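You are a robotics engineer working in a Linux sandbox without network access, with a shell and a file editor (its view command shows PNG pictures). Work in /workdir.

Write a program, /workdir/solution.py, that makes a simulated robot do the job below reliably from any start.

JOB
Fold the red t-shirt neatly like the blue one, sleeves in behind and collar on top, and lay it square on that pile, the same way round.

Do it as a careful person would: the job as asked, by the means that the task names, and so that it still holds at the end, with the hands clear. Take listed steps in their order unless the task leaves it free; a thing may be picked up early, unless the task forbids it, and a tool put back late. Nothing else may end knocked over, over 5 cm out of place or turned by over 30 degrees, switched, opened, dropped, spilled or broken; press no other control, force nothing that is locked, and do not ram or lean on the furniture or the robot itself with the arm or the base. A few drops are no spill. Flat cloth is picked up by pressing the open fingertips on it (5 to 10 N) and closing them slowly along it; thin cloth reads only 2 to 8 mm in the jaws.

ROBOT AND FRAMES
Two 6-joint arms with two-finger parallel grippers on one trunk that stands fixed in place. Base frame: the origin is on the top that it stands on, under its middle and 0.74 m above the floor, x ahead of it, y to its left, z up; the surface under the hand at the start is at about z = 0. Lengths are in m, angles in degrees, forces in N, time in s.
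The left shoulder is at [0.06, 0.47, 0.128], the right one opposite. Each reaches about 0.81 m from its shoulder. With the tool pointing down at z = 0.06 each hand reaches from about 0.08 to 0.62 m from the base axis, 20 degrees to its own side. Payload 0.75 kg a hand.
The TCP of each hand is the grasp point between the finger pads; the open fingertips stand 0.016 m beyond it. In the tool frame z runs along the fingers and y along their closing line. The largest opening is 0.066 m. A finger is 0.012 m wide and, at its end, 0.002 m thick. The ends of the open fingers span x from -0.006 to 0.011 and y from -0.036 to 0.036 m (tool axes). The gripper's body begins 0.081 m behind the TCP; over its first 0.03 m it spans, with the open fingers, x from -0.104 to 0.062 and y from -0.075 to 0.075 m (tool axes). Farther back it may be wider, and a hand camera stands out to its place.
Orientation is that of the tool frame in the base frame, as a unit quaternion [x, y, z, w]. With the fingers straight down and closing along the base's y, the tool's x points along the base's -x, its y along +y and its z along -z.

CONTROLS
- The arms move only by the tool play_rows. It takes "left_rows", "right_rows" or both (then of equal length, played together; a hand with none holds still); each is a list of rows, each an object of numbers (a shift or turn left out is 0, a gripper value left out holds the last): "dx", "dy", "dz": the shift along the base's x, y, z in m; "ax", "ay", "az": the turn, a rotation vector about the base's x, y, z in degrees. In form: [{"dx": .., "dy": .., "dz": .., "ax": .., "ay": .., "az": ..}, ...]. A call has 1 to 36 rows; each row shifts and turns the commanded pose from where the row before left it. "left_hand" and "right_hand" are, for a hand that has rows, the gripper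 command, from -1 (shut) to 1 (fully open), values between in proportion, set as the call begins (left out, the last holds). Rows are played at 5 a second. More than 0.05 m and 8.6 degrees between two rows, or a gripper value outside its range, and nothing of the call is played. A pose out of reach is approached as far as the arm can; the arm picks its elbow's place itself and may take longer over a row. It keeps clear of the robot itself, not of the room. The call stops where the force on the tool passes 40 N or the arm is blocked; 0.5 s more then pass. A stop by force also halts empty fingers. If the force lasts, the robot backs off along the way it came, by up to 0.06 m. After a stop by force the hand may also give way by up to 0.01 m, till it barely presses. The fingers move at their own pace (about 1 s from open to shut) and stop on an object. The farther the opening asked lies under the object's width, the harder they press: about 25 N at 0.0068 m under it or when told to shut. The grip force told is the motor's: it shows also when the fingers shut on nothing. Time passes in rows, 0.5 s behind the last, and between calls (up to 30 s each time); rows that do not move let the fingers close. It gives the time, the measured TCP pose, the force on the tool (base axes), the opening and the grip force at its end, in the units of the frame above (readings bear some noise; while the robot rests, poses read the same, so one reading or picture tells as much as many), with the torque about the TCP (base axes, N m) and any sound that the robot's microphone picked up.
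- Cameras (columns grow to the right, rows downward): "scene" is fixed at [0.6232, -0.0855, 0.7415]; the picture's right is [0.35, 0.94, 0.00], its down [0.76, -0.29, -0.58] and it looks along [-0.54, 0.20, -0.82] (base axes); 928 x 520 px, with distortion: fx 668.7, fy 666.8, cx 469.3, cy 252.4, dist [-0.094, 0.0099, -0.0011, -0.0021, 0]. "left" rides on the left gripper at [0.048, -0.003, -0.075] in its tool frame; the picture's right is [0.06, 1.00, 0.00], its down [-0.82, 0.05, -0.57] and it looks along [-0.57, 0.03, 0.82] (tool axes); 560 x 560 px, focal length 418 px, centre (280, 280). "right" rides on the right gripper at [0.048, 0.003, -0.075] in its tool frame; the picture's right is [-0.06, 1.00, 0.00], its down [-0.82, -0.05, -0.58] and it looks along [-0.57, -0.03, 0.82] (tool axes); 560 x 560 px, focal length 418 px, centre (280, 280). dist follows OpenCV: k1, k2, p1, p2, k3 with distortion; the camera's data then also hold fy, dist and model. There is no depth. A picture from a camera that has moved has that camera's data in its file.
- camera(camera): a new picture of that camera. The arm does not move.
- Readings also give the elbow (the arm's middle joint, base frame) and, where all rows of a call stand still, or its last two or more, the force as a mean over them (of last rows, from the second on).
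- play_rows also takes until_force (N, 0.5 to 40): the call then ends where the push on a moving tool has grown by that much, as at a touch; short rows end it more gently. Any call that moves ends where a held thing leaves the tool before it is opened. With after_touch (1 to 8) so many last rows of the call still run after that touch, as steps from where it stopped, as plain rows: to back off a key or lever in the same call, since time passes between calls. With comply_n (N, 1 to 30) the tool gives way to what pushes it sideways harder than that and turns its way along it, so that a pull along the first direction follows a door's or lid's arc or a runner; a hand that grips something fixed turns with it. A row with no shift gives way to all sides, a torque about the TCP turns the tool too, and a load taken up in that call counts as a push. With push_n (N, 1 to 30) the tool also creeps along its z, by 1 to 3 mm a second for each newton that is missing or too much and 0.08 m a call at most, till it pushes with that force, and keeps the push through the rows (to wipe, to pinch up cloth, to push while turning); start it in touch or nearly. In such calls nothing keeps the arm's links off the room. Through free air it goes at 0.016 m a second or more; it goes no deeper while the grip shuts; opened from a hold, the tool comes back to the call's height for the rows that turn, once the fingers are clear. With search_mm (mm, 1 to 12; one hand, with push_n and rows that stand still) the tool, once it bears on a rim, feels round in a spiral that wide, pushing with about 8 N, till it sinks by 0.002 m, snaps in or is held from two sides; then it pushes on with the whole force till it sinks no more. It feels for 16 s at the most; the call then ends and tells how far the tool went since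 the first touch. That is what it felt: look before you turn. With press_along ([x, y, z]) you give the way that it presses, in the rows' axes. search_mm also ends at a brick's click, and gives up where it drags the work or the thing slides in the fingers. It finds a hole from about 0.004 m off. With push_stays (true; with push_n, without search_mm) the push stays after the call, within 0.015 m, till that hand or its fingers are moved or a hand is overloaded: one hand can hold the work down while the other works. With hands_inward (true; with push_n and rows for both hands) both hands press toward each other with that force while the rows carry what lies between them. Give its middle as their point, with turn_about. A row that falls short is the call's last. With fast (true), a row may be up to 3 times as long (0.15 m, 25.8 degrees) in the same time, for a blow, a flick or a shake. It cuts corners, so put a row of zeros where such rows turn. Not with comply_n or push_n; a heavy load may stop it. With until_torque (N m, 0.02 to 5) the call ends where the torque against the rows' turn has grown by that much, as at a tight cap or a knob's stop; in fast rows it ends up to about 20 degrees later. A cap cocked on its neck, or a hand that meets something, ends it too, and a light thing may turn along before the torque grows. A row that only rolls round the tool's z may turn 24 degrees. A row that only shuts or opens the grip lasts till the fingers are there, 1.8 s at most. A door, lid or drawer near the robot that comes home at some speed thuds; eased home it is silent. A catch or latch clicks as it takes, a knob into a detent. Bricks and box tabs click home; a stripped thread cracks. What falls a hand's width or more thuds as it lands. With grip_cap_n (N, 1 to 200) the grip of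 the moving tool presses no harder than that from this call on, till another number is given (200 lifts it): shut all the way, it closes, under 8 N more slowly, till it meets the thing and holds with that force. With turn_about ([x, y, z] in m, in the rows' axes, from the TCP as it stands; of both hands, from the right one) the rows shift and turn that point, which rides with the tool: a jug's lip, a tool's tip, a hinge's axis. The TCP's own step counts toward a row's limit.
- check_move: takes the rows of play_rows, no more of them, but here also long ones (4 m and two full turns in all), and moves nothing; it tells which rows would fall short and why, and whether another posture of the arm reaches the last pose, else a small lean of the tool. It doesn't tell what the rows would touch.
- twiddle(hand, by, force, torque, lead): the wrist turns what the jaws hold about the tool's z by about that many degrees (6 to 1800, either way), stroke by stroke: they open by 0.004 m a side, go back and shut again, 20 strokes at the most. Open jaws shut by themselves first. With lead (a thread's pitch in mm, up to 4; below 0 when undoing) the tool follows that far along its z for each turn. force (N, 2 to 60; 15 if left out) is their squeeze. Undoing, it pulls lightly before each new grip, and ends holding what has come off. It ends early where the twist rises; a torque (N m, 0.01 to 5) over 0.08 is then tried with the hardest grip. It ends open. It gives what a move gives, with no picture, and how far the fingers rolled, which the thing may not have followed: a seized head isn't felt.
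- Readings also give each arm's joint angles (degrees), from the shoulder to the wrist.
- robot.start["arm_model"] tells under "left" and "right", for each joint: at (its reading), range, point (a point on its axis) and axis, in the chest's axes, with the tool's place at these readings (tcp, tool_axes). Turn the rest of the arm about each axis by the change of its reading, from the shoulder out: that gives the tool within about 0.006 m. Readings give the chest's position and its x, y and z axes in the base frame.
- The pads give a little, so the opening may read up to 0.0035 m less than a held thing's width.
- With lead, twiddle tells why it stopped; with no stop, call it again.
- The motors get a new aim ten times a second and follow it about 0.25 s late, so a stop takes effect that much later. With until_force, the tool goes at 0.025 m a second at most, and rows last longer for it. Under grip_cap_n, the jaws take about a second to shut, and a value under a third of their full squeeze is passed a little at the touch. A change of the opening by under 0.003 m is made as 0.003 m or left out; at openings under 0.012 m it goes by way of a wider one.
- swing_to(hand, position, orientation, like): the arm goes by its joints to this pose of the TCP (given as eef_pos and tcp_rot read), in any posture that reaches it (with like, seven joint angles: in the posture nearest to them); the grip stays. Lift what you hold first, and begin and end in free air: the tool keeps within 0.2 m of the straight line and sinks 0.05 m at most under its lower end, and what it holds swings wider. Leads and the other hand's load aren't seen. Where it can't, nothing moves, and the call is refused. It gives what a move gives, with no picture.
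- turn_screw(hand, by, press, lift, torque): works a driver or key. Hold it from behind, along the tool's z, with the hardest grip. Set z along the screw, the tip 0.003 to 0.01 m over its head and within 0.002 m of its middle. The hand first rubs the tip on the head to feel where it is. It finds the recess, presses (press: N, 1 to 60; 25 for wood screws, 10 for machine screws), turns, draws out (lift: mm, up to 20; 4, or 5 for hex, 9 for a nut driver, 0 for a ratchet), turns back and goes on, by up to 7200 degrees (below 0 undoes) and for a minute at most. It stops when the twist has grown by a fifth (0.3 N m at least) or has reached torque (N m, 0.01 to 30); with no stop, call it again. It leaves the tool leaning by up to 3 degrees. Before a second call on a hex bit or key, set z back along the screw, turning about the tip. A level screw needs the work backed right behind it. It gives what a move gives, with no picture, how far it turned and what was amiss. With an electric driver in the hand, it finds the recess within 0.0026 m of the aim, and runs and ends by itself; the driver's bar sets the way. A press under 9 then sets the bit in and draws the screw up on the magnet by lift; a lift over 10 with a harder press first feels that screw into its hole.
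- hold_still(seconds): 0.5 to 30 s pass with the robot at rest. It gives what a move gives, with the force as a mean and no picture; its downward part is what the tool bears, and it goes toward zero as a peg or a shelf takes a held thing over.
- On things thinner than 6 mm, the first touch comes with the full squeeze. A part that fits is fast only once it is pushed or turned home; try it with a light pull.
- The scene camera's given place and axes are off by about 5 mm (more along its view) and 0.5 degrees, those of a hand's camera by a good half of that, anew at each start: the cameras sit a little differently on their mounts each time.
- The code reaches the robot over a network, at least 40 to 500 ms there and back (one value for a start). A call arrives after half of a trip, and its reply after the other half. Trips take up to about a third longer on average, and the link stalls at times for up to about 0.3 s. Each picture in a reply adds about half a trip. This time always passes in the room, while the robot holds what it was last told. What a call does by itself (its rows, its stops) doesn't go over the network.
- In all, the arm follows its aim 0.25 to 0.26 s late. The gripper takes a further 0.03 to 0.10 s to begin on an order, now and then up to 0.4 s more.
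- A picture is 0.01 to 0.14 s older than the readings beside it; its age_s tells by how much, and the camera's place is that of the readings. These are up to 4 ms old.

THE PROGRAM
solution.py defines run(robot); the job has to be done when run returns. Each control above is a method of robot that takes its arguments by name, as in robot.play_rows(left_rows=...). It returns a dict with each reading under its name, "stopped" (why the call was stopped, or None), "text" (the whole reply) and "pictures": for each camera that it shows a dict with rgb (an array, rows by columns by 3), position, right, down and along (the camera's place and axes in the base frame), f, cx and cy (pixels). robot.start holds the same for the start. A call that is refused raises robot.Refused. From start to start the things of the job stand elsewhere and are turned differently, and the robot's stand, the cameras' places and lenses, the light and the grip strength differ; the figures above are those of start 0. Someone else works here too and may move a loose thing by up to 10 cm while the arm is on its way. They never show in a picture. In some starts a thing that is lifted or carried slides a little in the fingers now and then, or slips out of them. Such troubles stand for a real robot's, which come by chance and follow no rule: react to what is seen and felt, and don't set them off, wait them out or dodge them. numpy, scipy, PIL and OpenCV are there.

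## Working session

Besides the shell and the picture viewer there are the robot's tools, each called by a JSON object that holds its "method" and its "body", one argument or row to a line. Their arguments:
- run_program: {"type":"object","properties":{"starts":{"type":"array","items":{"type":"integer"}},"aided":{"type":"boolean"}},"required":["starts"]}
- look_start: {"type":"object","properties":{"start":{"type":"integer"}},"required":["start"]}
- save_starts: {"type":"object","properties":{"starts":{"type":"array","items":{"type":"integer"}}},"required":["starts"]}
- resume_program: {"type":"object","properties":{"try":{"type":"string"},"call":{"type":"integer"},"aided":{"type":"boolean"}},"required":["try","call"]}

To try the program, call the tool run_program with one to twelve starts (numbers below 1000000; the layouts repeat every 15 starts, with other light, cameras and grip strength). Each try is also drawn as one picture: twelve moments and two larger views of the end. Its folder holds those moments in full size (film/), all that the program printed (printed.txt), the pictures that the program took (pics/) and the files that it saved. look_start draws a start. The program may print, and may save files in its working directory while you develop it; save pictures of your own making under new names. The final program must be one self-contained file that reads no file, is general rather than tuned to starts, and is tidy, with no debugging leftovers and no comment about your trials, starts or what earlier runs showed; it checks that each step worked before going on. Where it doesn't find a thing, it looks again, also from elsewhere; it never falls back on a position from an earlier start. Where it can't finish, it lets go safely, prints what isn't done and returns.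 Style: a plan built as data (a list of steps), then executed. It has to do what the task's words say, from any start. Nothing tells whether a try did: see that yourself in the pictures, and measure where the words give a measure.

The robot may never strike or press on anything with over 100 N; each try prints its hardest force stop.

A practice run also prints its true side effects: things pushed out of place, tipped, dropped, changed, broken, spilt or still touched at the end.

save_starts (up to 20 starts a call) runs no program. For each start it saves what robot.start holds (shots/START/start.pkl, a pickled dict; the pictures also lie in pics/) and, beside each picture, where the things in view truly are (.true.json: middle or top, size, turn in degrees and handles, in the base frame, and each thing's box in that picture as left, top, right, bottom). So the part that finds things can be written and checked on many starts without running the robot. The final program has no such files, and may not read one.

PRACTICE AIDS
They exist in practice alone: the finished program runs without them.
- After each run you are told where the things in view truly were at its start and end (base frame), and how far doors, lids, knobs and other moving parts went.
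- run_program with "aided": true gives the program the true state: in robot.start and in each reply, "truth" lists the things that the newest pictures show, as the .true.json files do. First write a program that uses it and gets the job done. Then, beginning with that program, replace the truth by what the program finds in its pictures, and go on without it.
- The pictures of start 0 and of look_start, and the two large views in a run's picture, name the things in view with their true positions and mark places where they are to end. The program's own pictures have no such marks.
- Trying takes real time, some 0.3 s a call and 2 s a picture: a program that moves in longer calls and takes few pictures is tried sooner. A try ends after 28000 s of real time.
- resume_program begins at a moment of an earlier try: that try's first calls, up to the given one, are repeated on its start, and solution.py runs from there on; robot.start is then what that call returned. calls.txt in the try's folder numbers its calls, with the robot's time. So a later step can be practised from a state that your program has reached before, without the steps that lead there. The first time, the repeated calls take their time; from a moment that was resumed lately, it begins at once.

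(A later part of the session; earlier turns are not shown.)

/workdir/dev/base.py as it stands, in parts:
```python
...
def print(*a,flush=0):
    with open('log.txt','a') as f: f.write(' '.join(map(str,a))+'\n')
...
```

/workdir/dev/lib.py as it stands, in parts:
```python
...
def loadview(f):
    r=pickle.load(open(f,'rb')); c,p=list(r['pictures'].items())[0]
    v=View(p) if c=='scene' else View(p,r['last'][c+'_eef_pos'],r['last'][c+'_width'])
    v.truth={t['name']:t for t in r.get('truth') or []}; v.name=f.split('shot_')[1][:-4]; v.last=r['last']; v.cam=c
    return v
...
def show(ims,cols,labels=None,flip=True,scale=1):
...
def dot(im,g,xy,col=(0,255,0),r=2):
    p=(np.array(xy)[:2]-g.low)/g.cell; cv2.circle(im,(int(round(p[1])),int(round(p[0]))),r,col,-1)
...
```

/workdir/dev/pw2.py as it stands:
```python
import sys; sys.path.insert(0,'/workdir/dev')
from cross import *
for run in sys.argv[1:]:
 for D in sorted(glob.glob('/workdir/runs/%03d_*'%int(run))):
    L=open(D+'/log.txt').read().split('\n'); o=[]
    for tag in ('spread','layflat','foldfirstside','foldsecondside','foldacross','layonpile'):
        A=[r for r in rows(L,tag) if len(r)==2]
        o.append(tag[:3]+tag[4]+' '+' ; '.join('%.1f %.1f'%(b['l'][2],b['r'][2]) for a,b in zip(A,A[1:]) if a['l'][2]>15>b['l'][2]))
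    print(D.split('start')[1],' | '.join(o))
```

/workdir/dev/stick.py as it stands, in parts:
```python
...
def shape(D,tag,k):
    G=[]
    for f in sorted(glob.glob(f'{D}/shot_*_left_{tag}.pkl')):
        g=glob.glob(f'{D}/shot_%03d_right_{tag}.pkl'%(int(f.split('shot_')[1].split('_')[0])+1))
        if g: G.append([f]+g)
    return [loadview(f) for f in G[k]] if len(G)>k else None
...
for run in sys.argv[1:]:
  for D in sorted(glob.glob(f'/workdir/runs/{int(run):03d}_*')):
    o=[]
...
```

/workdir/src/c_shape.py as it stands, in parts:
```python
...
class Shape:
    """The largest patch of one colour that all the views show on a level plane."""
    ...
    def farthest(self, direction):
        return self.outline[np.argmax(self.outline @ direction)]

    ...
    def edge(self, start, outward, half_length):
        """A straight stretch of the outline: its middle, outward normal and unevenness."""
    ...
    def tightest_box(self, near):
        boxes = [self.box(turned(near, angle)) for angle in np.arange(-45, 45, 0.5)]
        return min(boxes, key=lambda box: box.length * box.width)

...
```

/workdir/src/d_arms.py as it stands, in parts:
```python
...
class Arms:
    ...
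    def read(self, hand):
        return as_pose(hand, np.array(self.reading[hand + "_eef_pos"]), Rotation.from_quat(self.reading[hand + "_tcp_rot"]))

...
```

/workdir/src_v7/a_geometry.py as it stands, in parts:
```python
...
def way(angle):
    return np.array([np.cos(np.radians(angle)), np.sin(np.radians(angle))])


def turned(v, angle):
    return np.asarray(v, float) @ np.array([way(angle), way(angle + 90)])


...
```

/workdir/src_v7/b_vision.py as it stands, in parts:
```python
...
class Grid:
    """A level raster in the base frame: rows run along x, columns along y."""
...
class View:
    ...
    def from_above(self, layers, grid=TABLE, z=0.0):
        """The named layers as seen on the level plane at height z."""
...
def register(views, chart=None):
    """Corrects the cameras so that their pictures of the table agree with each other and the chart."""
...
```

View /workdir/pics/m.png

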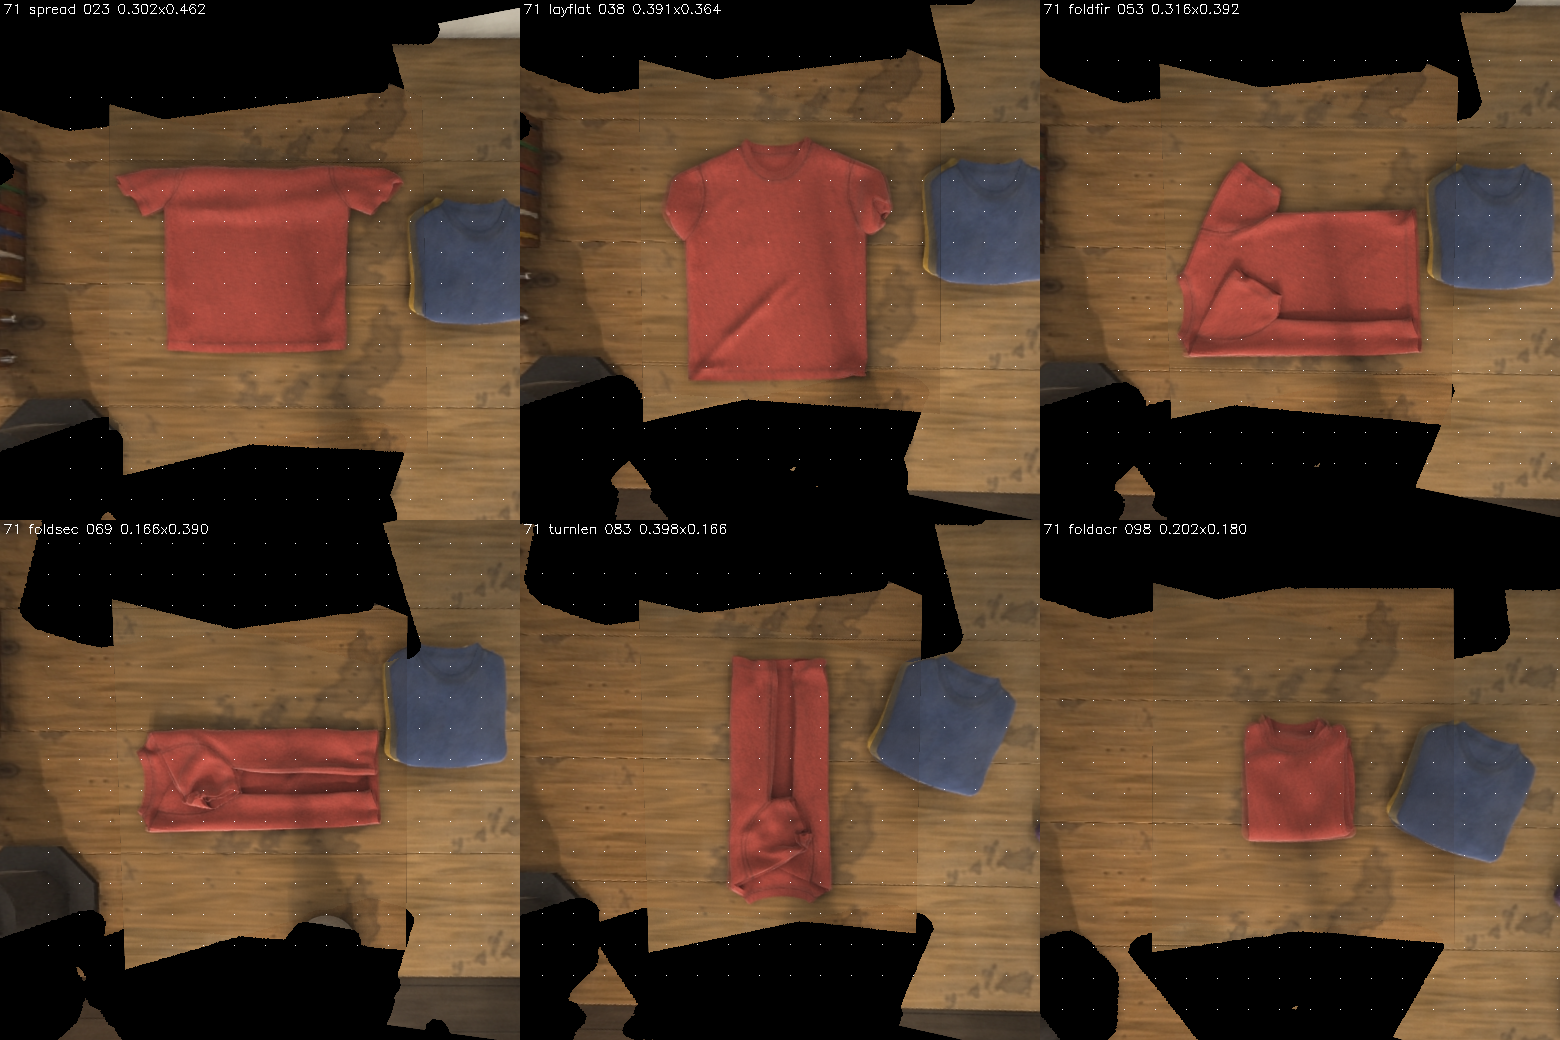

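```bash
cd /workdir/dev; python3 top.py 5 380 .22 23:63,65,67,68:layflat,foldfirstside,foldsecondside,turnlengthwise,foldacross; cd ..; for s in 63 65 67 68 71 60; do echo == $s; grep -E "foldacross" runs/023_start$s/log.txt | grep -E "#|neat" | head -14 | cut -d' ' -f3- | sed 's/  */ /g' | cut -c1-190 | awk 'NR==1 || NR>5'; done
```

```text
== 63
neat [ 0.321 -0.078] -180.000 (0.388 0.166) fill 0.914
#90 t183 l [ 0.152 -0.02 0.008] [-88 2 -31] e [0 0 0] F [0 2 6] w45.9 r [ 0.151 -0.133 0.006] [90 2 27] e [ 0 -1 0] F [ 0 -3 6] w45.9 
#91 t184 l [ 0.155 -0.021 0.009] [-87 3 -31] e [4 0 1] F [0 2 8] w4.8 r [ 0.154 -0.132 0.006] [89 2 26] e [2 1 1] F [ 1 -2 8] w4.5 
#92 t187 l [ 0.28 -0.012 0.118] [-88 -1 -31] e [ -8 5 -13] F [-3 3 -1] w4.5 r [ 0.281 -0.136 0.12 ] [88 -1 27] e [-8 -3 -9] F [-3 -2 0] w3.9 
#93 t190 l [ 0.483 -0.02 0.019] [-88 -14 -43] e [ 1 -5 4] F [0 0 1] w4.5 r [ 0.481 -0.13 0.013] [ 87 -25 26] e [1 1 0] F [-8 -4 2] w3.6 
#94 t191 l [ 0.482 -0.019 0.009] [-87 -14 -43] e [ -1 1 -11] F [ 8 -6 2] w20.4 r [ 0.481 -0.13 0.013] [ 87 -25 25] e [0 0 0] F [-1 0 1] w19.6 
#95 t193 l [ 0.53 -0.018 0.072] [-86 -4 -53] e [ -2 1 -16] F [ 6 -4 -2] w19.9 r [ 0.532 -0.127 0.074] [ 87 -15 32] e [ 0 2 -19] F [ 1 0 -3] w19.6 
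#96 t197 l [0.287 0.109 0.496] [ 78 6 -70] e [15 -5 20] F [ 0 1 -2] w66.1 r [ 0.342 -0.155 0.482] [-84 5 57] e [14 2 12] F [-1 -1 -3] w66.1 
neat [ 0.427 -0.07 ] 3.806 (0.199 0.173) fill 0.871
== 65
neat [ 0.319 -0.082] -179.000 (0.387 0.174) fill 0.919
#90 t167 l [ 0.152 -0.025 0.003] [-94 3 -28] e [ 0 -1 0] F [-1 1 7] w45.7 r [ 0.157 -0.143 0.006] [92 1 26] e [0 0 0] F [ 1 -2 10] w46.2 
#91 t169 l [ 0.153 -0.025 0.003] [-94 3 -28] e [2 0 0] F [1 4 7] w3.5 r [ 0.16 -0.142 0.007] [92 2 27] e [3 1 1] F [ 0 -1 8] w5.6 
#92 t171 l [ 0.279 -0.017 0.113] [-93 0 -27] e [ -7 3 -12] F [-3 4 0] w3.4 r [ 0.282 -0.148 0.114] [92 -2 27] e [ -8 -4 -11] F [-4 0 -1] w5.1 
#93 t173 l [ 0.471 -0.022 0.013] [-93 -13 -38] e [-1 -2 3] F [ 1 -2 2] w3.4 r [ 0.478 -0.139 0.014] [ 91 -26 25] e [0 2 1] F [-6 -3 3] w5.3 
#94 t179 l [ 0.471 -0.02 0.01 ] [-93 -13 -38] e [ 0 2 -4] F [-3 1 2] w20.4 r [ 0.479 -0.139 0.014] [ 91 -26 25] e [0 0 0] F [-1 -1 0] w20.3 
#95 t181 l [ 0.522 -0.021 0.067] [-92 -4 -48] e [ 1 0 -22] F [ 7 -6 -2] w20.4 r [ 0.528 -0.138 0.075] [ 90 -17 32] e [ -1 0 -19] F [ 1 1 -2] w20.3 
#96 t184 l [0.281 0.106 0.49 ] [ 72 5 -68] e [11 -7 19] F [ 0 0 -2] w65.6 r [ 0.346 -0.156 0.482] [-81 4 57] e [15 0 11] F [ 0 -1 -3] w65.8 
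neat [ 0.414 -0.076] 4.919 (0.183 0.172) fill 0.921
== 67
neat [ 0.319 -0.075] 180.000 (0.388 0.176) fill 0.914
#90 t172 l [ 0.151 -0.012 0.007] [-86 2 -28] e [0 0 0] F [0 1 8] w46.1 r [ 0.151 -0.14 0.001] [98 1 24] e [ 0 -1 0] F [-1 -1 6] w46.1 
#91 t174 l [ 0.151 -0.012 0.008] [-86 2 -28] e [1 0 1] F [0 2 7] w3.6 r [ 0.153 -0.14 0.002] [97 1 24] e [2 0 0] F [ 0 -1 10] w3.6 
#92 t176 l [ 0.277 -0.006 0.118] [-87 -2 -26] e [ -7 2 -13] F [-4 4 -1] w3.6 r [ 0.278 -0.147 0.115] [96 -2 23] e [-9 -4 -9] F [-3 -2 0] w3.6 
#93 t179 l [ 0.474 -0.007 0.02 ] [-86 -16 -40] e [-2 0 0] F [-8 6 3] w3.6 r [ 0.476 -0.136 0.011] [ 94 -27 22] e [1 3 0] F [-8 -5 2] w3.2 
#94 t180 l [ 0.476 -0.007 0.019] [-87 -16 -40] e [ 1 0 -1] F [-8 6 1] w20.5 r [ 0.477 -0.136 0.01 ] [ 94 -27 22] e [ 1 0 -1] F [-5 -2 1] w20.5 
#95 t182 l [ 0.526 -0.007 0.078] [-86 -6 -51] e [ 1 -1 -21] F [ 5 -3 -2] w20.5 r [ 0.527 -0.136 0.069] [ 93 -16 30] e [ 0 -2 -19] F [ 1 0 -1] w20.5 
#96 t185 l [0.283 0.115 0.502] [ 78 4 -71] e [13 -4 19] F [ 1 1 -3] w65.9 r [ 0.336 -0.15 0.476] [-77 2 54] e [13 4 13] F [ 1 0 -4] w65.9 
neat [ 0.418 -0.07 ] 2.191 (0.193 0.180) fill 0.882
== 68
neat [ 0.32 -0.025] -178.500 (0.392 0.168) fill 0.913
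#89 t206 l [0.156 0.025 0.008] [-85 3 -31] e [0 0 0] F [-2 3 7] w46.0 r [ 0.158 -0.086 0.007] [92 2 28] e [0 0 0] F [-1 0 7] w45.9 
#90 t208 l [0.16 0.024 0.009] [-84 3 -30] e [3 0 0] F [-2 3 8] w4.6 r [ 0.159 -0.085 0.008] [92 2 28] e [2 1 1] F [1 1 8] w6.1 
#91 t210 l [0.284 0.033 0.122] [-85 0 -30] e [ -5 3 -12] F [-3 2 0] w3.6 r [ 0.285 -0.093 0.118] [92 -1 24] e [ -8 -6 -10] F [-4 -2 -1] w5.0 
#92 t213 l [0.483 0.033 0.026] [-86 -21 -37] e [ 0 -3 3] F [-3 1 2] w3.6 r [ 0.482 -0.077 0.012] [ 90 -22 28] e [-1 3 -1] F [-9 -4 3] w5.3 
#93 t214 l [0.483 0.033 0.017] [-85 -21 -38] e [ 0 0 -9] F [ 8 -6 2] w19.5 r [ 0.483 -0.077 0.007] [ 90 -22 29] e [ 2 0 -5] F [8 6 4] w19.9 
#94 t216 l [0.531 0.035 0.085] [-85 -9 -48] e [ -2 -1 -13] F [ 8 -4 -2] w19.6 r [ 0.531 -0.074 0.071] [ 90 -11 37] e [ -2 1 -16] F [ 5 2 -2] w20.3 
#95 t220 l [0.301 0.121 0.501] [ 79 5 -68] e [14 -2 16] F [ 1 0 -2] w65.8 r [ 0.321 -0.136 0.485] [-80 5 61] e [17 2 14] F [ 0 0 -3] w65.4 
neat [ 0.426 -0.02 ] 4.936 (0.188 0.168) fill 0.890
neat [ 0.32 -0.027] -178.500 (0.384 0.164) fill 0.889
== 71
neat [0.318 0.067] -179.000 (0.392 0.164) fill 0.919
#91 t189 l [0.15 0.123 0.003] [-93 -1 -26] e [0 0 0] F [-1 0 9] w45.8 r [0.155 0.008 0.01 ] [83 2 34] e [ 0 0 -1] F [ 0 -4 8] w46.1 
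#92 t190 l [0.155 0.123 0.004] [-93 -1 -27] e [ 5 -1 1] F [1 0 8] w5.5 r [0.158 0.008 0.01 ] [82 2 33] e [2 1 1] F [ 1 -2 9] w5.5 
#93 t193 l [0.275 0.131 0.121] [-93 -6 -25] e [-8 4 -9] F [-2 0 -1] w4.1 r [0.277 0.004 0.129] [85 -3 34] e [-11 -4 -10] F [-3 -3 -1] w3.6 
#94 t196 l [0.478 0.13 0.022] [-94 -30 -28] e [ 0 -1 1] F [-8 4 3] w4.3 r [0.486 0.012 0.028] [ 84 -16 47] e [0 3 0] F [-5 -4 4] w3.6 
#95 t197 l [0.478 0.13 0.023] [-94 -30 -28] e [0 0 1] F [-6 3 0] w20.2 r [0.488 0.012 0.027] [ 84 -15 47] e [2 0 0] F [0 0 1] w19.4 
#96 t199 l [0.525 0.13 0.08 ] [-93 -19 -36] e [ -1 -1 -22] F [ 0 -1 -3] w20.2 r [0.536 0.011 0.084] [83 -5 57] e [ -2 2 -25] F [-1 -1 -3] w19.7 
#97 t203 l [0.34 0.156 0.485] [ 79 1 -58] e [14 -2 13] F [ 1 -1 -2] w65.8 r [ 0.274 -0.108 0.509] [-83 4 72] e [15 6 20] F [ 0 0 -2] w66.0 
neat [0.421 0.068] 2.262 (0.200 0.174) fill 0.884
== 60
neat [0.324 0.007] -177.500 (0.395 0.182) fill 0.899
#88 t176 l [0.162 0.072 0.003] [-87 3 -26] e [0 0 0] F [-2 0 9] w45.8 r [ 0.167 -0.059 0.01 ] [88 1 30] e [0 0 0] F [ 0 -2 7] w46.1 
#89 t182 l [0.166 0.072 0.004] [-87 3 -27] e [4 0 1] F [2 0 8] w7.0 r [ 0.168 -0.058 0.01 ] [88 1 30] e [1 1 0] F [ 1 -1 6] w4.1 
#90 t184 l [0.287 0.086 0.119] [-87 -1 -24] e [ -7 4 -10] F [-3 2 0] w4.3 r [ 0.292 -0.057 0.126] [89 -3 29] e [ -7 -3 -11] F [-2 -1 -1] w3.8 
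#91 t186 l [0.486 0.087 0.021] [-87 -23 -29] e [ 1 -3 3] F [ 2 -1 3] w4.3 r [ 0.495 -0.044 0.027] [ 89 -19 37] e [1 1 0] F [-7 -4 2] w3.8 
#92 t187 l [0.485 0.089 0.017] [-87 -24 -29] e [-1 2 -4] F [-8 4 2] w20.3 r [ 0.496 -0.044 0.019] [ 89 -19 38] e [ 1 0 -8] F [8 5 2] w20.0 
#93 t189 l [0.534 0.091 0.075] [-86 -13 -38] e [ -1 0 -21] F [ 1 -1 -2] w20.3 r [ 0.543 -0.044 0.085] [89 -7 47] e [ -2 1 -15] F [ 0 0 -3] w20.0 
#94 t192 l [0.307 0.129 0.487] [ 79 2 -62] e [14 -3 15] F [ 0 1 -3] w65.8 r [ 0.324 -0.136 0.508] [-78 6 69] e [15 3 18] F [ 1 1 -2] w65.8 
neat [0.437 0.005] 8.054 (0.199 0.181) fill 0.877
```

View /workdir/pics/m.png

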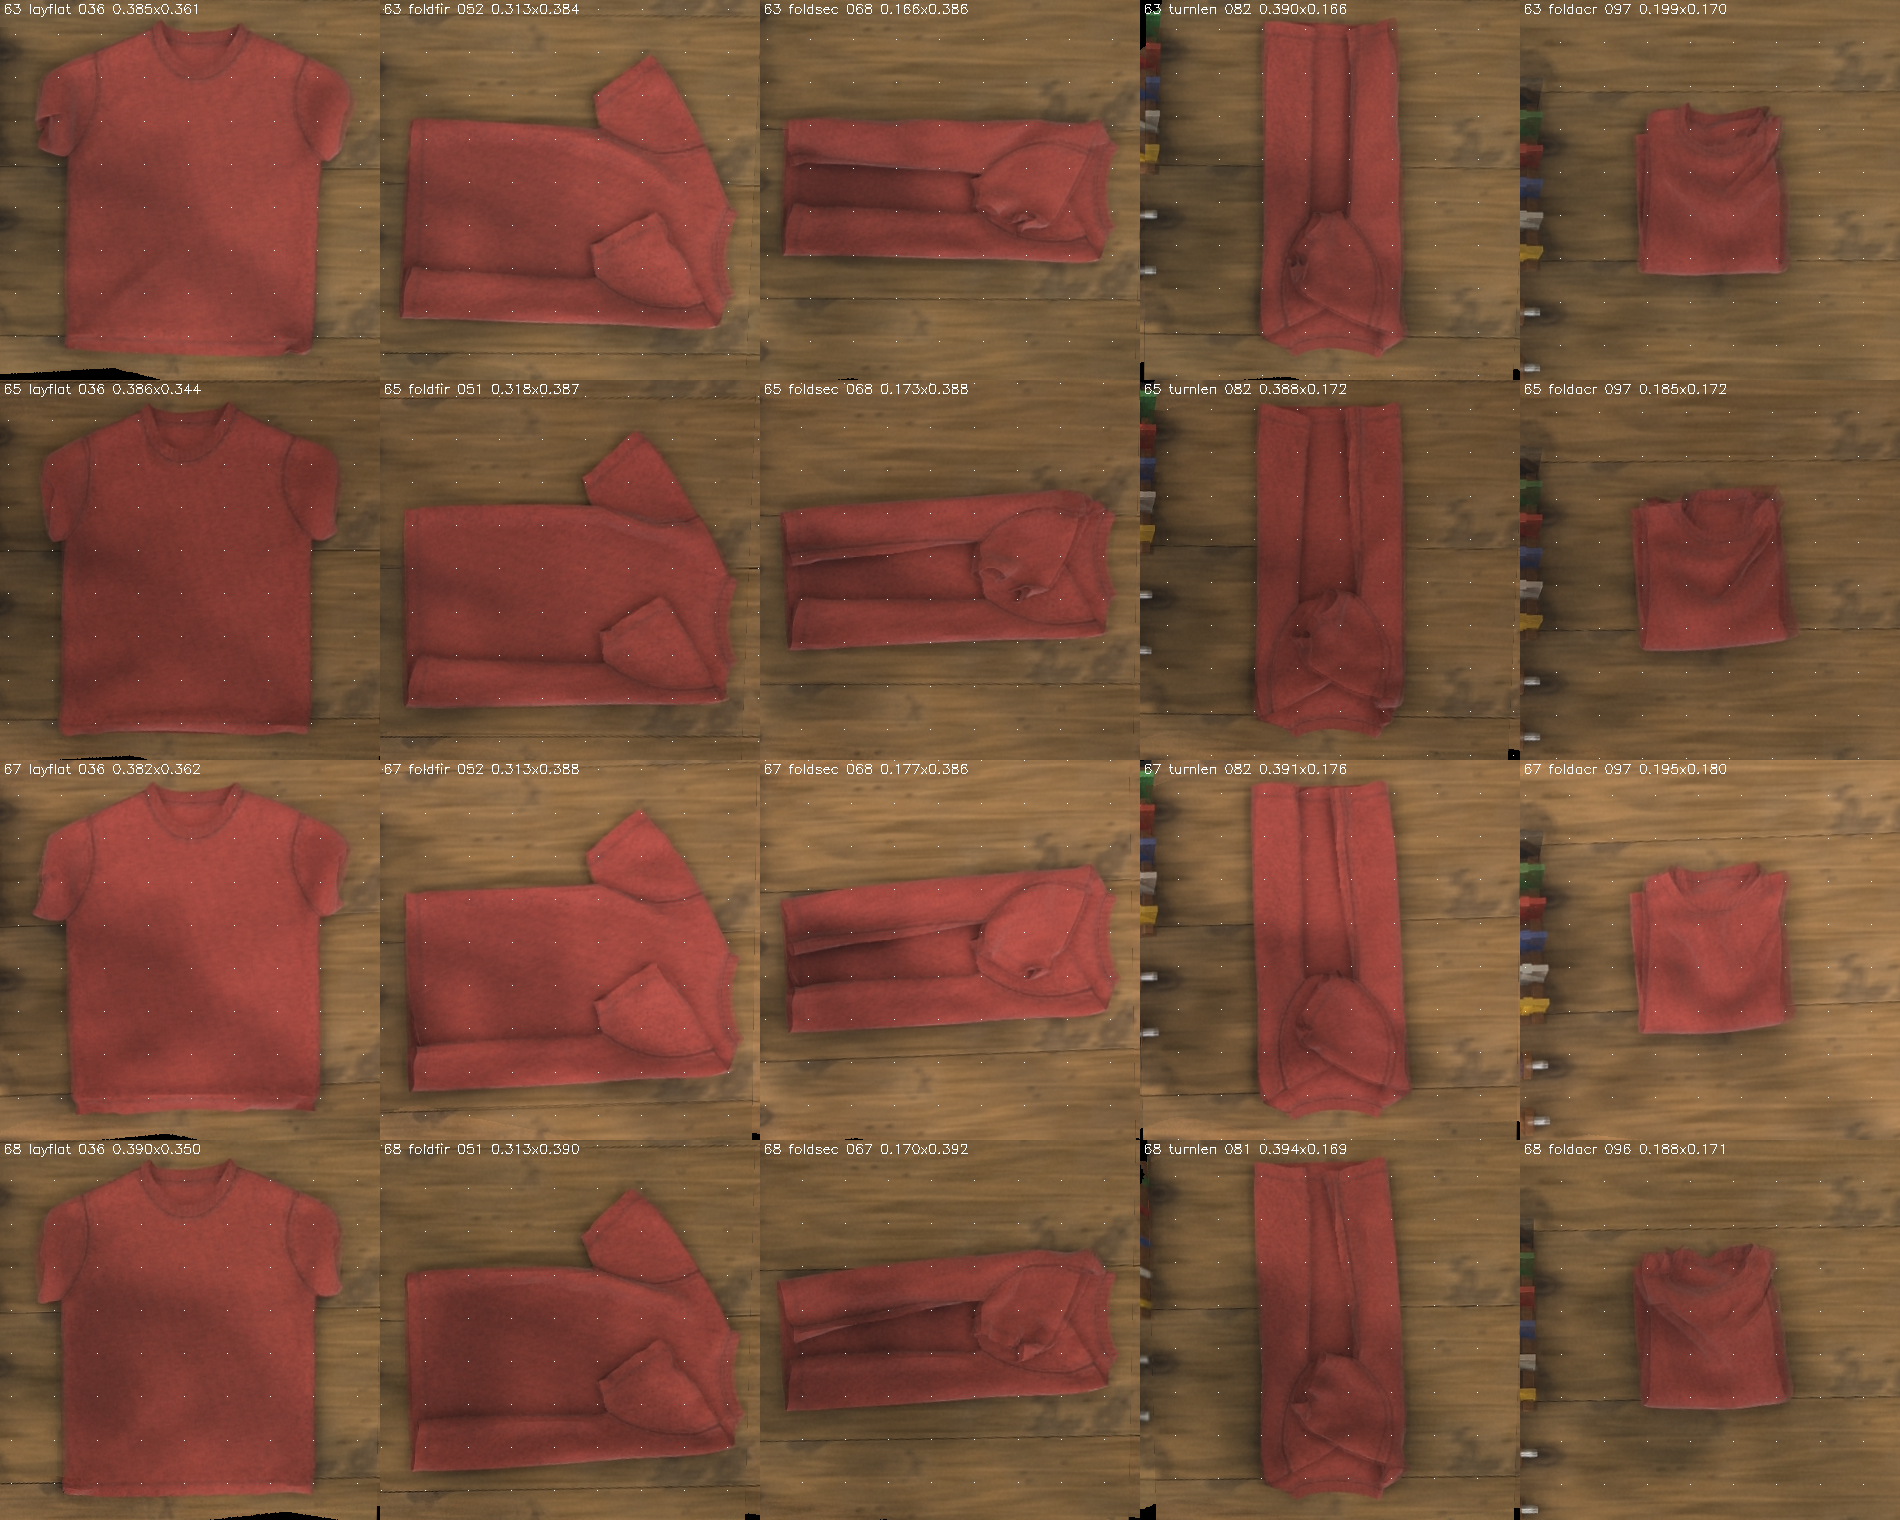

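```bash
cd /workdir/dev; cat > centre.py <<'EOF'
from lib import *
import re
def shape(D,tag,k):
    G=[]
    for f in sorted(glob.glob(f'{D}/shot_*_left_{tag}.pkl')):
        g=glob.glob(f'{D}/shot_%03d_right_{tag}.pkl'%(int(f.split('shot_')[1].split('_')[0])+1))
        if g: G.append([f]+g)
    return [loadview(f) for f in G[k]] if len(G)>k else None
R=[]
for run in sys.argv[1:]:
  for D in sorted(glob.glob(f'/workdir/runs/{int(run):03d}_*')):
    L=open(D+'/log.txt').read()
    m=re.search(r'side1 .*waist (\S+) neck (\S+)',L); l=re.search(r'laid .*\((\S+) (\S+)\) collar (\S+)',L); v=shape(D,'turnlengthwise',0)
    if not(m and v): continue
    w=shape(D,'foldfirstside',0); register(w); F=Shape(w,'red',.005); ow=float(re.search(r'side1 \[.*?\] \[ ?(\S+)',L)[1])
    upy=np.sign(F.farthest(-X*ow)[1]-F.middle[1]); second=upy*-np.sign(ow)   # +1: second fold on the left after the turn
    register(v); S=Shape(v,'red',.01); b=S.tightest_box(-X); ac=-turned(b.up,90)*second
    tips=[S.farthest(b.up+.25*s*ac) for s in (1,-1)]; c=sum(tips)/2
    o=[]
    for d in (.06,.19,.33):
        ins=b.middle+b.up*(b.length/2-d); e=[S.edge(ins,s*ac,.03)[0] for s in (1,-1)]; o+=[(e[0]-c)@ac,(c-e[1])@ac]
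    r=[second,1000*b.middle[1],1000*float(m[1]),1000*float(m[2]),*(1000*np.array(o)),1000*(tips[0]-tips[1])@ac,1000*float(l[2]) if l else np.nan,1000*float(l[3])*second if l else np.nan]; R.append(r)
    print(D[-11:],'side %2d y %4.0f waist %3.0f neck %3.0f | top %3.0f %3.0f mid %3.0f %3.0f hem %3.0f %3.0f nw %3.0f | W %3.0f c %3.0f'%tuple(r))
print(np.nanmean(R,0).round(1)); print(np.nanstd(R,0).round(1))
EOF
python3 centre.py 20 23
```

```text
020_start15 side -1 y    7 waist  72 neck  92 | top  77  93 mid  71  84 hem  62  79 nw  96 | W 174 c   9
020_start17 side -1 y  -33 waist  81 neck  83 | top  83  82 mid  84  79 hem  82  81 nw  96 | W 180 c  -3
020_start18 side -1 y  -84 waist  85 neck  90 | top  78  90 mid  77  87 hem  75  89 nw  92 | W 184 c   3
020_start19 side -1 y   -8 waist  79 neck  85 | top  75  82 mid  74  80 hem  62  81 nw  96 | W 183 c  11
020_start21 side  1 y   -6 waist  90 neck  79 | top  82  84 mid  80  77 hem  78  74 nw  92 | W 170 c   4
020_start22 side -1 y  -81 waist  86 neck  90 | top  75  89 mid  72  89 hem  71  88 nw  94 | W 181 c   4
020_start24 side -1 y  -38 waist  83 neck  86 | top  86  87 mid  79  80 hem  59  83 nw  96 | W 181 c  -1
020_start25 side -1 y    3 waist  85 neck  89 | top  77  89 mid  76  87 hem  74  87 nw  98 | W 183 c  15
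020_start26 side  1 y   64 waist  78 neck  90 | top  81  89 mid  79  87 hem  76  87 nw 100 | W 190 c   6
020_start28 side -1 y    4 waist  79 neck  93 | top  90  85 mid  87  83 hem  82  82 nw 100 | W 185 c   6
020_start29 side -1 y    2 waist  90 neck  97 | top  73  97 mid  70  92 hem  64  95 nw  94 | W 179 c  12
020_start41 side  1 y   71 waist  71 neck  98 | top  78  96 mid  83  95 hem  93  96 nw  98 | W nan c nan
023_start60 side -1 y    3 waist  75 neck  89 | top  94  87 mid  91  81 hem  85  82 nw  98 | W 194 c  -7
023_start61 side -1 y  -33 waist  89 neck  91 | top  77  85 mid  78  83 hem  78  86 nw  90 | W 181 c   1
023_start62 side -1 y  -33 waist  84 neck  88 | top  78  87 mid  77  84 hem  74  86 nw  94 | W 186 c   4
023_start63 side -1 y  -80 waist  86 neck  87 | top  73  86 mid  71  81 hem  68  81 nw  94 | W 183 c  18
023_start64 side  1 y   -3 waist  81 neck  95 | top  82  91 mid  82  84 hem  72  70 nw  94 | W 185 c  -2
023_start65 side -1 y  -86 waist  89 neck  95 | top  73  94 mid  76  90 hem  72  89 nw  90 | W 177 c  12
023_start66 side  1 y   -6 waist  86 neck  79 | top  78  75 mid  77  76 hem  73  77 nw  92 | W 172 c  -7
023_start67 side -1 y  -75 waist  86 neck  87 | top  83  86 mid  80  85 hem  75  86 nw  94 | W 191 c   4
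023_start68 side -1 y  -29 waist  86 neck  85 | top  76  86 mid  76  82 hem  70  86 nw  92 | W 184 c  25
023_start69 side -1 y  -33 waist  83 neck  88 | top  79  89 mid  77  85 hem  79  90 nw  94 | W 189 c  -1
023_start70 side -1 y    2 waist  81 neck  88 | top  83  89 mid  75  87 hem  62  88 nw  92 | W 182 c   2
023_start71 side  1 y   67 waist  86 neck  81 | top  80  82 mid  75  78 hem  75  81 nw  96 | W 177 c   1
[ -0.5 -16.8  83.   88.5  79.6  87.5  77.8  84.   73.5  84.3  94.7 182.2   5. ]
[ 0.9 44.1  5.1  5.   5.1  4.8  4.9  4.6  7.9  5.8  2.7  5.7  7.6]
```

```bash
cd /workdir; grep -E "spread" runs/023_start64/log.txt | grep -v " cal " | head -34 | cut -d' ' -f3- | sed 's/  */ /g' | cut -c1-200; python3 dev/pw2.py 23; grep -il "sound" runs/023_*/log.txt; grep -h -o "sound.*" runs/023_*/log.txt | sort | uniq -c
```

```text
begin
tips as found 0.198 0.027
#10 t25 l [0.406 0.074 0.154] [-81 4 -21] e [-3 7 -6] F [-6 5 -2] w45.0 r [ 0.429 -0.139 0.162] [93 -6 22] e [-8 -4 -1] F [-5 -3 -2] w45.0 
#11 t26 l [0.41 0.063 0.066] [-82 5 -22] e [ 2 -2 7] F [1 0 1] w45.0 r [ 0.437 -0.129 0.067] [95 -4 26] e [-1 6 5] F [1 0 1] w45.0 
moved 0.000
moved 0.001
#14 t28 l [0.407 0.064 0.009] [-82 5 -22] e [0 0 0] F [ 1 -2 1] w45.0 r [ 0.44 -0.137 0.014] [94 -5 26] e [ 1 -2 2] F [-1 0 2] w45.0 
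#15 t29 l [0.407 0.063 0.002] [-82 5 -22] e [ 0 -1 -8] F [1 0 3] w45.0 r [ 0.44 -0.137 0.006] [94 -5 26] e [ 0 0 -8] F [0 0 5] w44.6 
#16 t30 l [0.408 0.062 0.001] [-82 5 -23] e [ 0 -1 0] F [-1 2 8] w44.8 r [ 0.44 -0.137 0.006] [94 -4 26] e [0 0 0] F [-1 -1 9] w44.3 
#17 t36 l [0.404 0.059 0.001] [-82 4 -23] e [-4 -3 0] F [-3 3 7] w3.4 r [ 0.441 -0.138 0.006] [94 -4 26] e [ 1 -1 0] F [-2 -1 9] w1.8 
#18 t40 l [0.258 0.164 0.3 ] [-89 2 -27] e [ 4 -3 -8] F [-1 2 -1] w3.4 r [ 0.252 -0.261 0.312] [86 -2 31] e [ 3 3 -2] F [0 0 1] w0.4 stopped in row 15 (right hand): the held thing left the tool; the c
SETBACK stopped in row 15 (right hand): the held thing left the tool; the commanded pose is now the measured one 
#19 t42 r [ 0.252 -0.261 0.312] [86 -1 31] e [0 0 0] F [ 1 -1 1] w65.7 
#20 t42 r [ 0.252 -0.261 0.312] [86 -1 31] e [0 0 0] F [1 0 0] w65.7 
#21 t45 r [ 0.328 -0.303 0.33 ] [-3 8 0] e [-1 -1 0] F [-2 -2 -4] w65.7 
#22 t50 l [0.534 0.143 0.596] [-90 77 -50] e [ 3 -8 -7] F [-5 2 -5] w3.1 
#23 t54 l [ 0.169 -0.229 0.013] [-90 10 -39] e [-4 15 -3] F [-1 10 1] w2.9 
#24 t56 l [ 0.168 -0.229 0.013] [-90 10 -39] e [-1 -1 0] F [-1 9 0] w39.8 
#25 t57 l [ 0.17 -0.231 0.076] [-89 10 -37] e [ 0 -3 -18] F [ 0 1 -3] w39.8 
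begin
#26 t61 l [0.233 0.081 0.493] [ 84 6 -63] e [ 5 -9 21] F [-1 0 -3] w65.9 r [ 0.263 -0.108 0.472] [-91 2 56] e [ 5 4 -5] F [3 2 4] w65.7 
tips anyhow 0.360 0.038
#29 t65 l [0.326 0.308 0.348] [ 2 10 1] e [-7 2 14] F [0 0 2] w65.9 
#30 t69 r [ 0.455 -0.046 0.159] [43 7 10] e [-8 -6 -1] F [-6 -6 -2] w31.7 
#31 t70 r [ 0.465 -0.038 0.063] [43 5 8] e [1 2 3] F [-1 -2 0] w31.7 
moved 0.000
#33 t72 r [ 0.463 -0.04 0.009] [43 5 8] e [0 0 0] F [-1 -2 2] w31.7 
#34 t73 r [ 0.464 -0.039 0.006] [43 5 8] e [ 1 1 -3] F [0 0 6] w31.7 
#35 t74 r [ 0.464 -0.038 0.006] [43 5 8] e [ 0 0 -1] F [0 0 8] w31.7 
#36 t75 r [ 0.46 -0.033 0.005] [44 5 8] e [-5 5 0] F [1 3 7] w3.1 
#37 t80 r [ 0.546 -0.25 0.583] [43 73 36] e [ 14 2 -17] F [-4 1 -5] w3.1 
#38 t85 r [0.16 0.123 0.021] [44 3 11] e [ -9 -13 6] F [-2 -9 0] w3.1 
#39 t87 r [0.16 0.126 0.021] [44 3 11] e [0 3 1] F [-1 -3 0] w40.0 
#40 t88 r [0.159 0.125 0.084] [44 3 13] e [ -1 -1 -18] F [ 0 1 -3] w40.0 
60 spra 3.5 3.2 | layl 4.9 3.2 | folf 3.8 4.3 | fols 2.3 2.6 | fola 7.0 4.1 | layn 6.7 5.8
61 spra 3.6 5.5 | layl 3.5 3.2 | folf 4.3 4.2 | fols 2.9 2.9 | fola 6.2 3.4 | layn 6.2 4.4
62 spra 3.1 2.2 | layl 4.8 2.8 ; 3.4 4.5 | folf 4.2 3.4 | fols 3.9 4.5 | fola 4.5 3.9 | layn 6.4 5.9
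63 spra 3.1 4.5 | layl 3.4 3.1 | folf 3.9 4.2 | fols 2.2 4.5 | fola 4.8 4.5 | layn 5.9 7.6
64 spra 3.4 1.8 ; 5.0 2.3 ; 2.5 0.7 ; 3.1 2.0 ; 3.1 2.7 | layl 3.8 3.6 ; 3.4 5.2 | folf 3.6 4.0 | fols 3.1 2.9 | fola 5.0 3.8 | layn 5.6 5.8
65 spra 4.3 6.2 | layl 2.6 3.0 | folf 4.5 4.5 | fols 6.8 4.2 | fola 3.5 5.6 | layn 5.8 6.5
66 spra 3.6 2.2 | layl 3.1 2.6 | folf 3.6 3.6 | fols 2.9 5.0 | fola 6.0 4.3 | layn 6.0 6.5
67 spra 4.0 5.0 | layl 3.2 6.8 | folf 3.2 4.0 | fols 2.9 4.0 | fola 3.6 3.6 | layn 6.1 6.1
68 spra 3.4 2.2 ; 5.1 3.6 ; 2.2 3.4 | layl 3.2 2.9 ; 3.0 3.6 ; 5.0 4.0 | folf 3.3 4.2 ; 6.5 3.7 | fols 3.2 4.6 ; 3.2 3.4 | fola 4.6 6.1 ; 3.9 3.7 | layn 6.3 7.3 ; 6.0 6.1
69 spra 4.6 2.3 | layl 3.4 3.4 | folf 4.9 3.8 | fols 2.7 6.8 | fola 3.8 3.8 | layn 7.2 6.8
70 spra 3.8 1.9 | layl 4.9 3.0 | folf 3.4 4.2 | fols 7.6 4.6 | fola 7.2 3.8 | layn 6.8 7.2
71 spra 3.6 2.6 | layl 3.4 3.8 | folf 4.1 5.0 | fols 6.7 2.9 | fola 5.5 5.5 | layn 6.5 7.0
```

```bash
cd /workdir/dev; python3 top.py 6 320 .3 23:64:survey,spread@*,layflat@* 23:68:layonpile@1,clearbench@*,spread@*,layflat@*
```

```text
(no output)
```

View /workdir/pics/m.png

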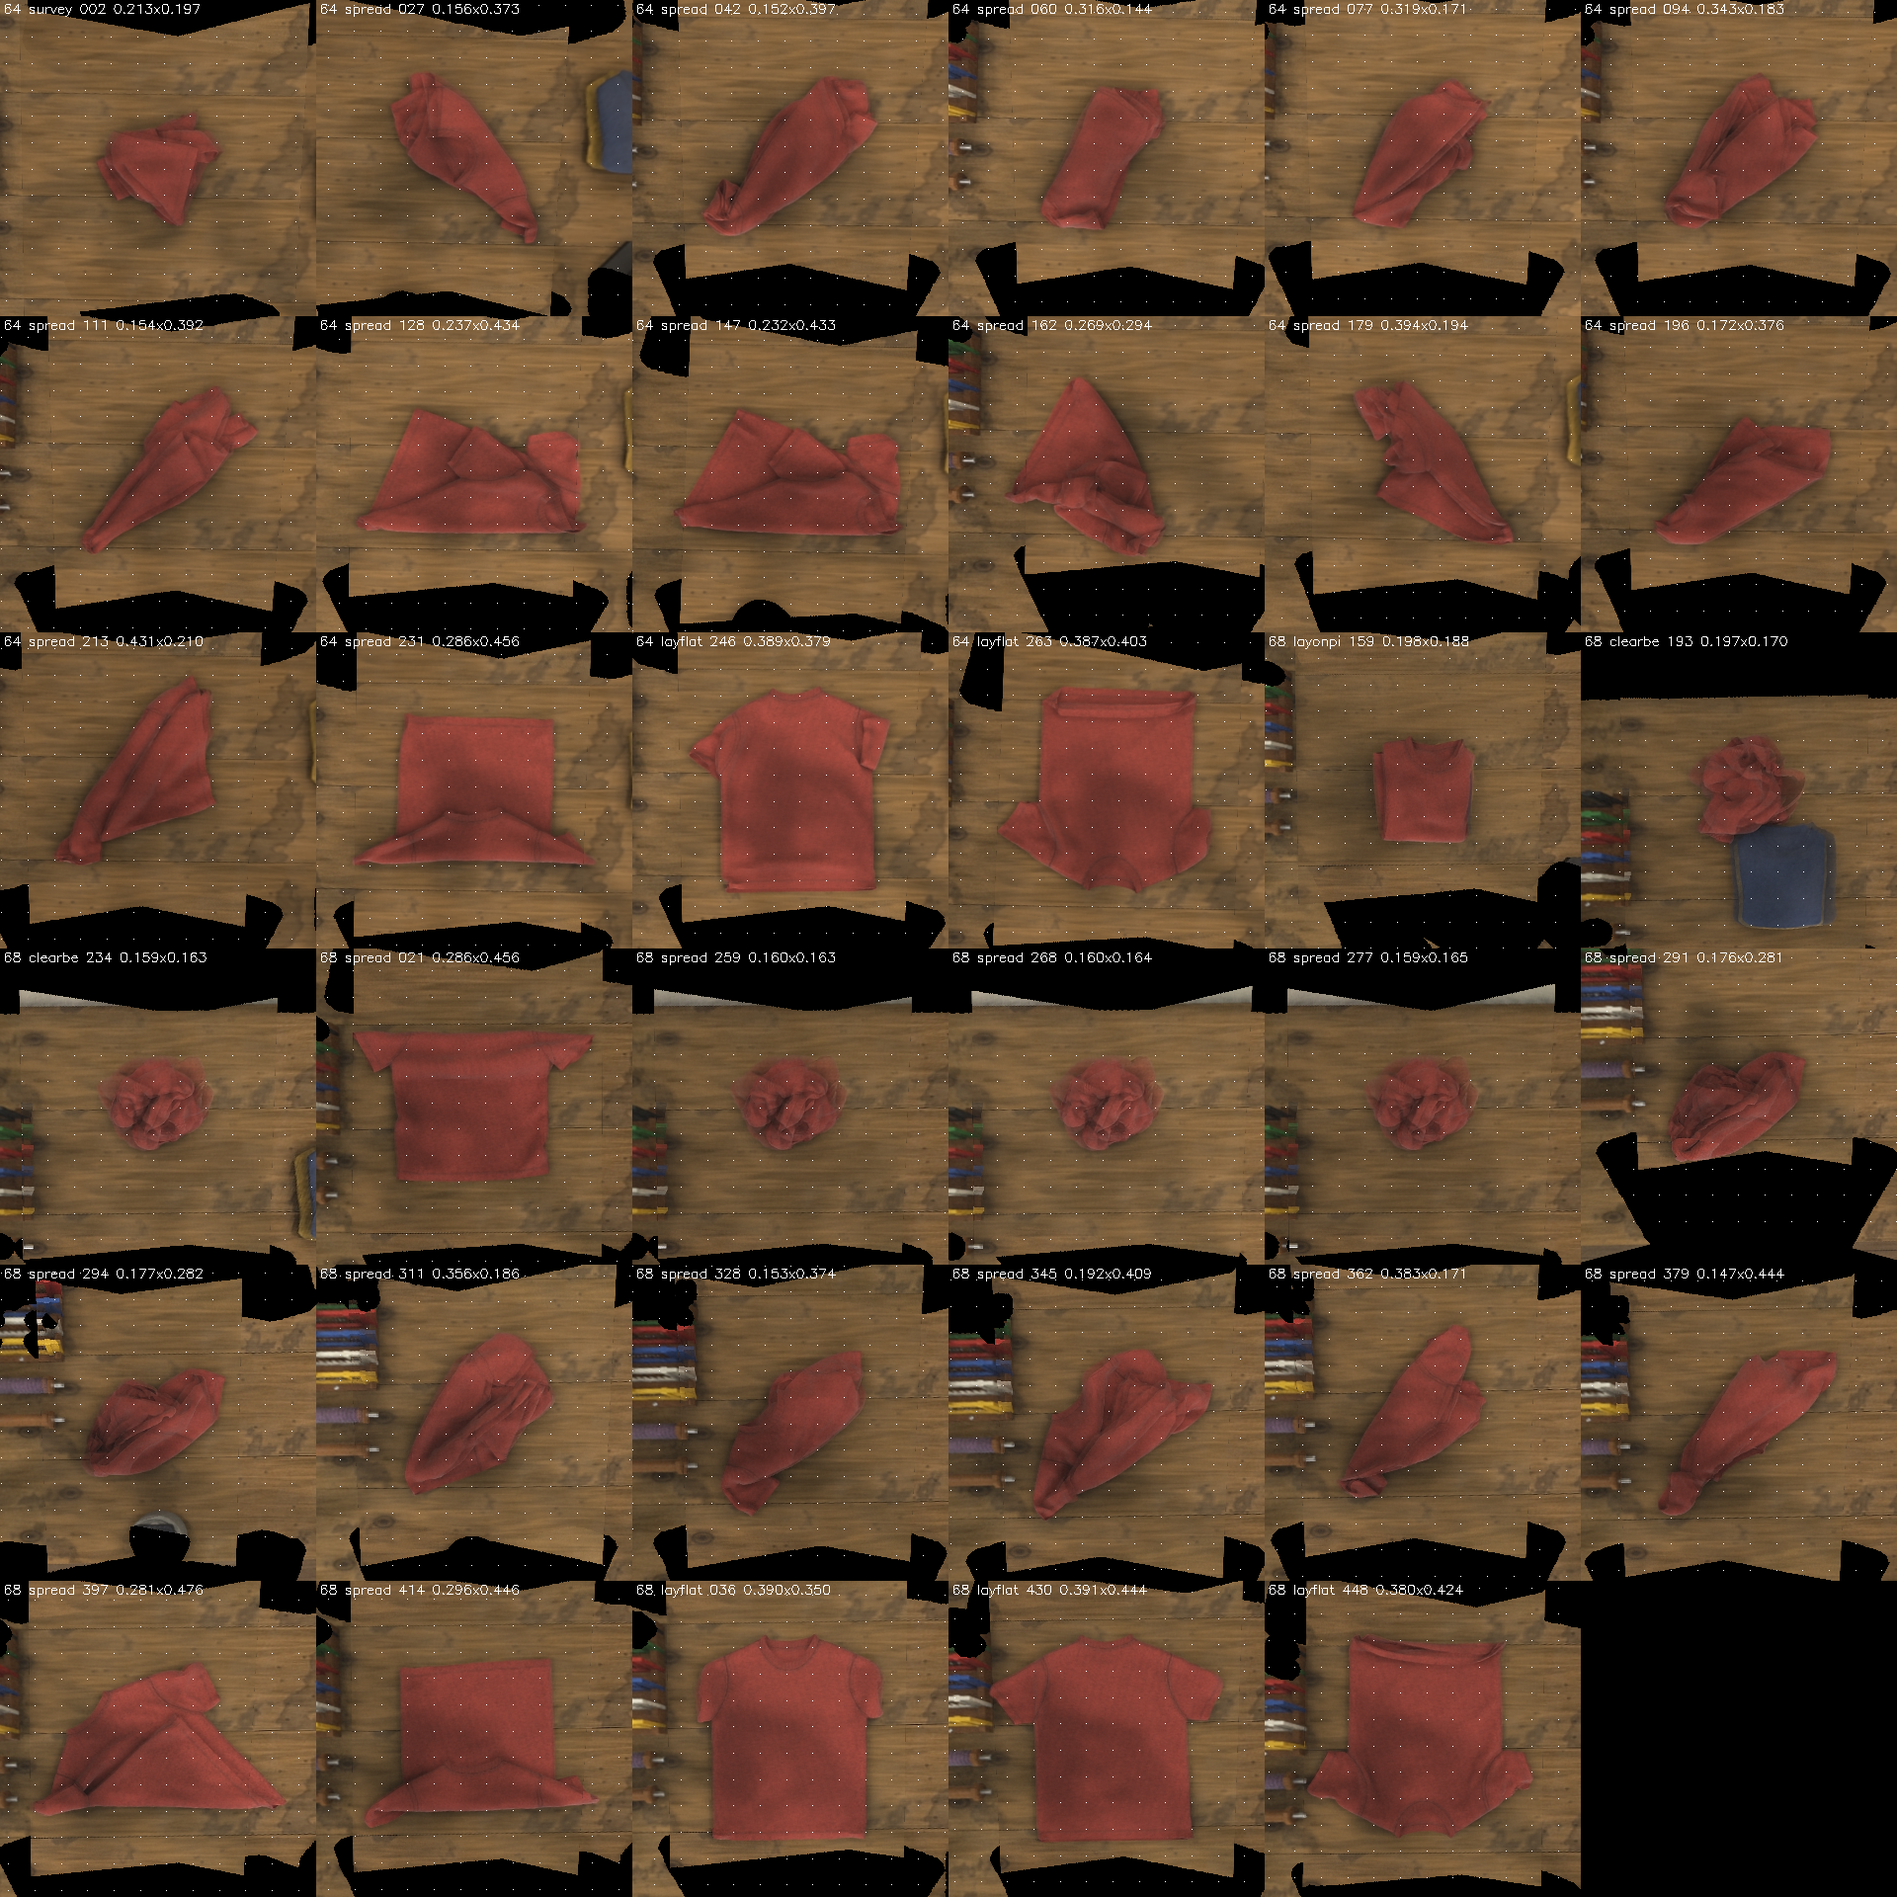

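```bash
cd /workdir; for r in 18 20 21 22; do python3 dev/pw2.py $r | cut -d'|' -f1 | cut -c1-16 | tr '\n' ','; echo; done; grep -l "left the tool" runs/0{18,19,20,21,22,23}*/log.txt; cd dev; cat > first.py <<'EOF'
from lib import *
import re
ims=[];lab=[]
for s in sys.argv[2].split(','):
    D=glob.glob(f'/workdir/runs/{int(sys.argv[1]):03d}_*start{s}')[0]
    w=[loadview(f) for f in sorted(glob.glob(D+'/shot_00[23]_*'))]; register(w)
    L=[l for l in open(D+'/log.txt') if ' spread #' in l and ' r [' in l]
    l=[k for k,l in enumerate(L) if float(re.findall(r'w(\S+)',l)[1])<20][0]
    p=np.array(re.search(r' r \[(.*?)\] \[(.*?)\]',L[l-1])[1].split(),float); yaw=float(re.search(r' r \[(.*?)\] \[(.*?)\]',L[l-1])[2].split()[0])
    g=Grid(p[:2]-.07,p[:2]+.07,.14/380)
    im=np.ascontiguousarray(w[1].from_above(('rgb',),g,.008)[0])*1.3
    for q in (1,-1): dot(im,g,p[:2]+q*.0225*way(yaw+90),r=4)
    ims.append(im); lab.append(s+' w'+re.findall(r'w(\S+)',L[l])[1])
    v=loadview(sorted(glob.glob(D+'/shot_*right_nearspread*'))[0]); ims.append(cv2.resize(v.rgb,(380,380))[::-1,::-1]*1.3); lab.append('')
show(ims,4,lab)
EOF
python3 first.py 23 64,70,62,60,65,67
```

```text
30 spra 3.4 2.2 ,31 spra 2.4 2.4 ,32 spra 3.4 2.5 ,33 spra 3.0 6.7 ,35 spra 4.6 2.3 ,36 spra 3.5 2.8 ,37 spra 4.3 2.2 ,39 spra 3.4 2.5 ,40 spra 2.2 0.0 ,41 spra 3.4 4.3 ,43 spra 3.0 1.4 ,56 spra 3.6 3.4 ,
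15 spra 3.6 6.5 ,17 spra 2.9 3.5 ,18 spra 3.5 5.3 ,19 spra 2.9 3.2 ,21 spra 3.3 2.4 ,22 spra 3.3 4.5 ,24 spra 3.2 1.5 ,25 spra 3.5 3.0 ,26 spra 4.2 3.3 ,28 spra 3.7 2.9 ,29 spra 3.4 4.7 ,41 spra 3.1 2.8 ,
15 spra 3.6 3.2 ,16 spra 4.1 1.7 ,18 spra 3.5 4.5 ,19 spra 4.0 2.9 ,20 spra 3.8 2.2 ,21 spra 3.6 1.5 ,24 spra 3.2 1.7 ,26 spra 4.4 3.7 ,27 spra 5.0 3.0 ,28 spra 4.0 2.8 ,29 spra 3.7 3.4 ,41 spra 3.1 2.2 ,
15 spra 4.2 3.4 ,16 spra 4.1 1.7 ,18 spra 3.5 3.7 ,19 spra 3.7 3.2 ,20 spra 3.6 3.2 ,21 spra 3.6 1.8 ,23 spra 4.4 2.6 ,24 spra 3.0 2.1 ,26 spra 4.2 2.9 ,27 spra 5.0 3.3 ,28 spra 4.0 3.2 ,29 spra 3.7 4.3 ,
runs/023_start64/log.txtgrep: runs/019*/log.txt: No such file or directory
Traceback (most recent call last):
  File "/workdir/dev/first.py", line 8, in <module>
    l=[k for k,l in enumerate(L) if float(re.findall(r'w(\S+)',l)[1])<20][0]
                                          ~~~~~~~~~~~~~~~~~~~~~~~^^^
IndexError: list index out of range
```

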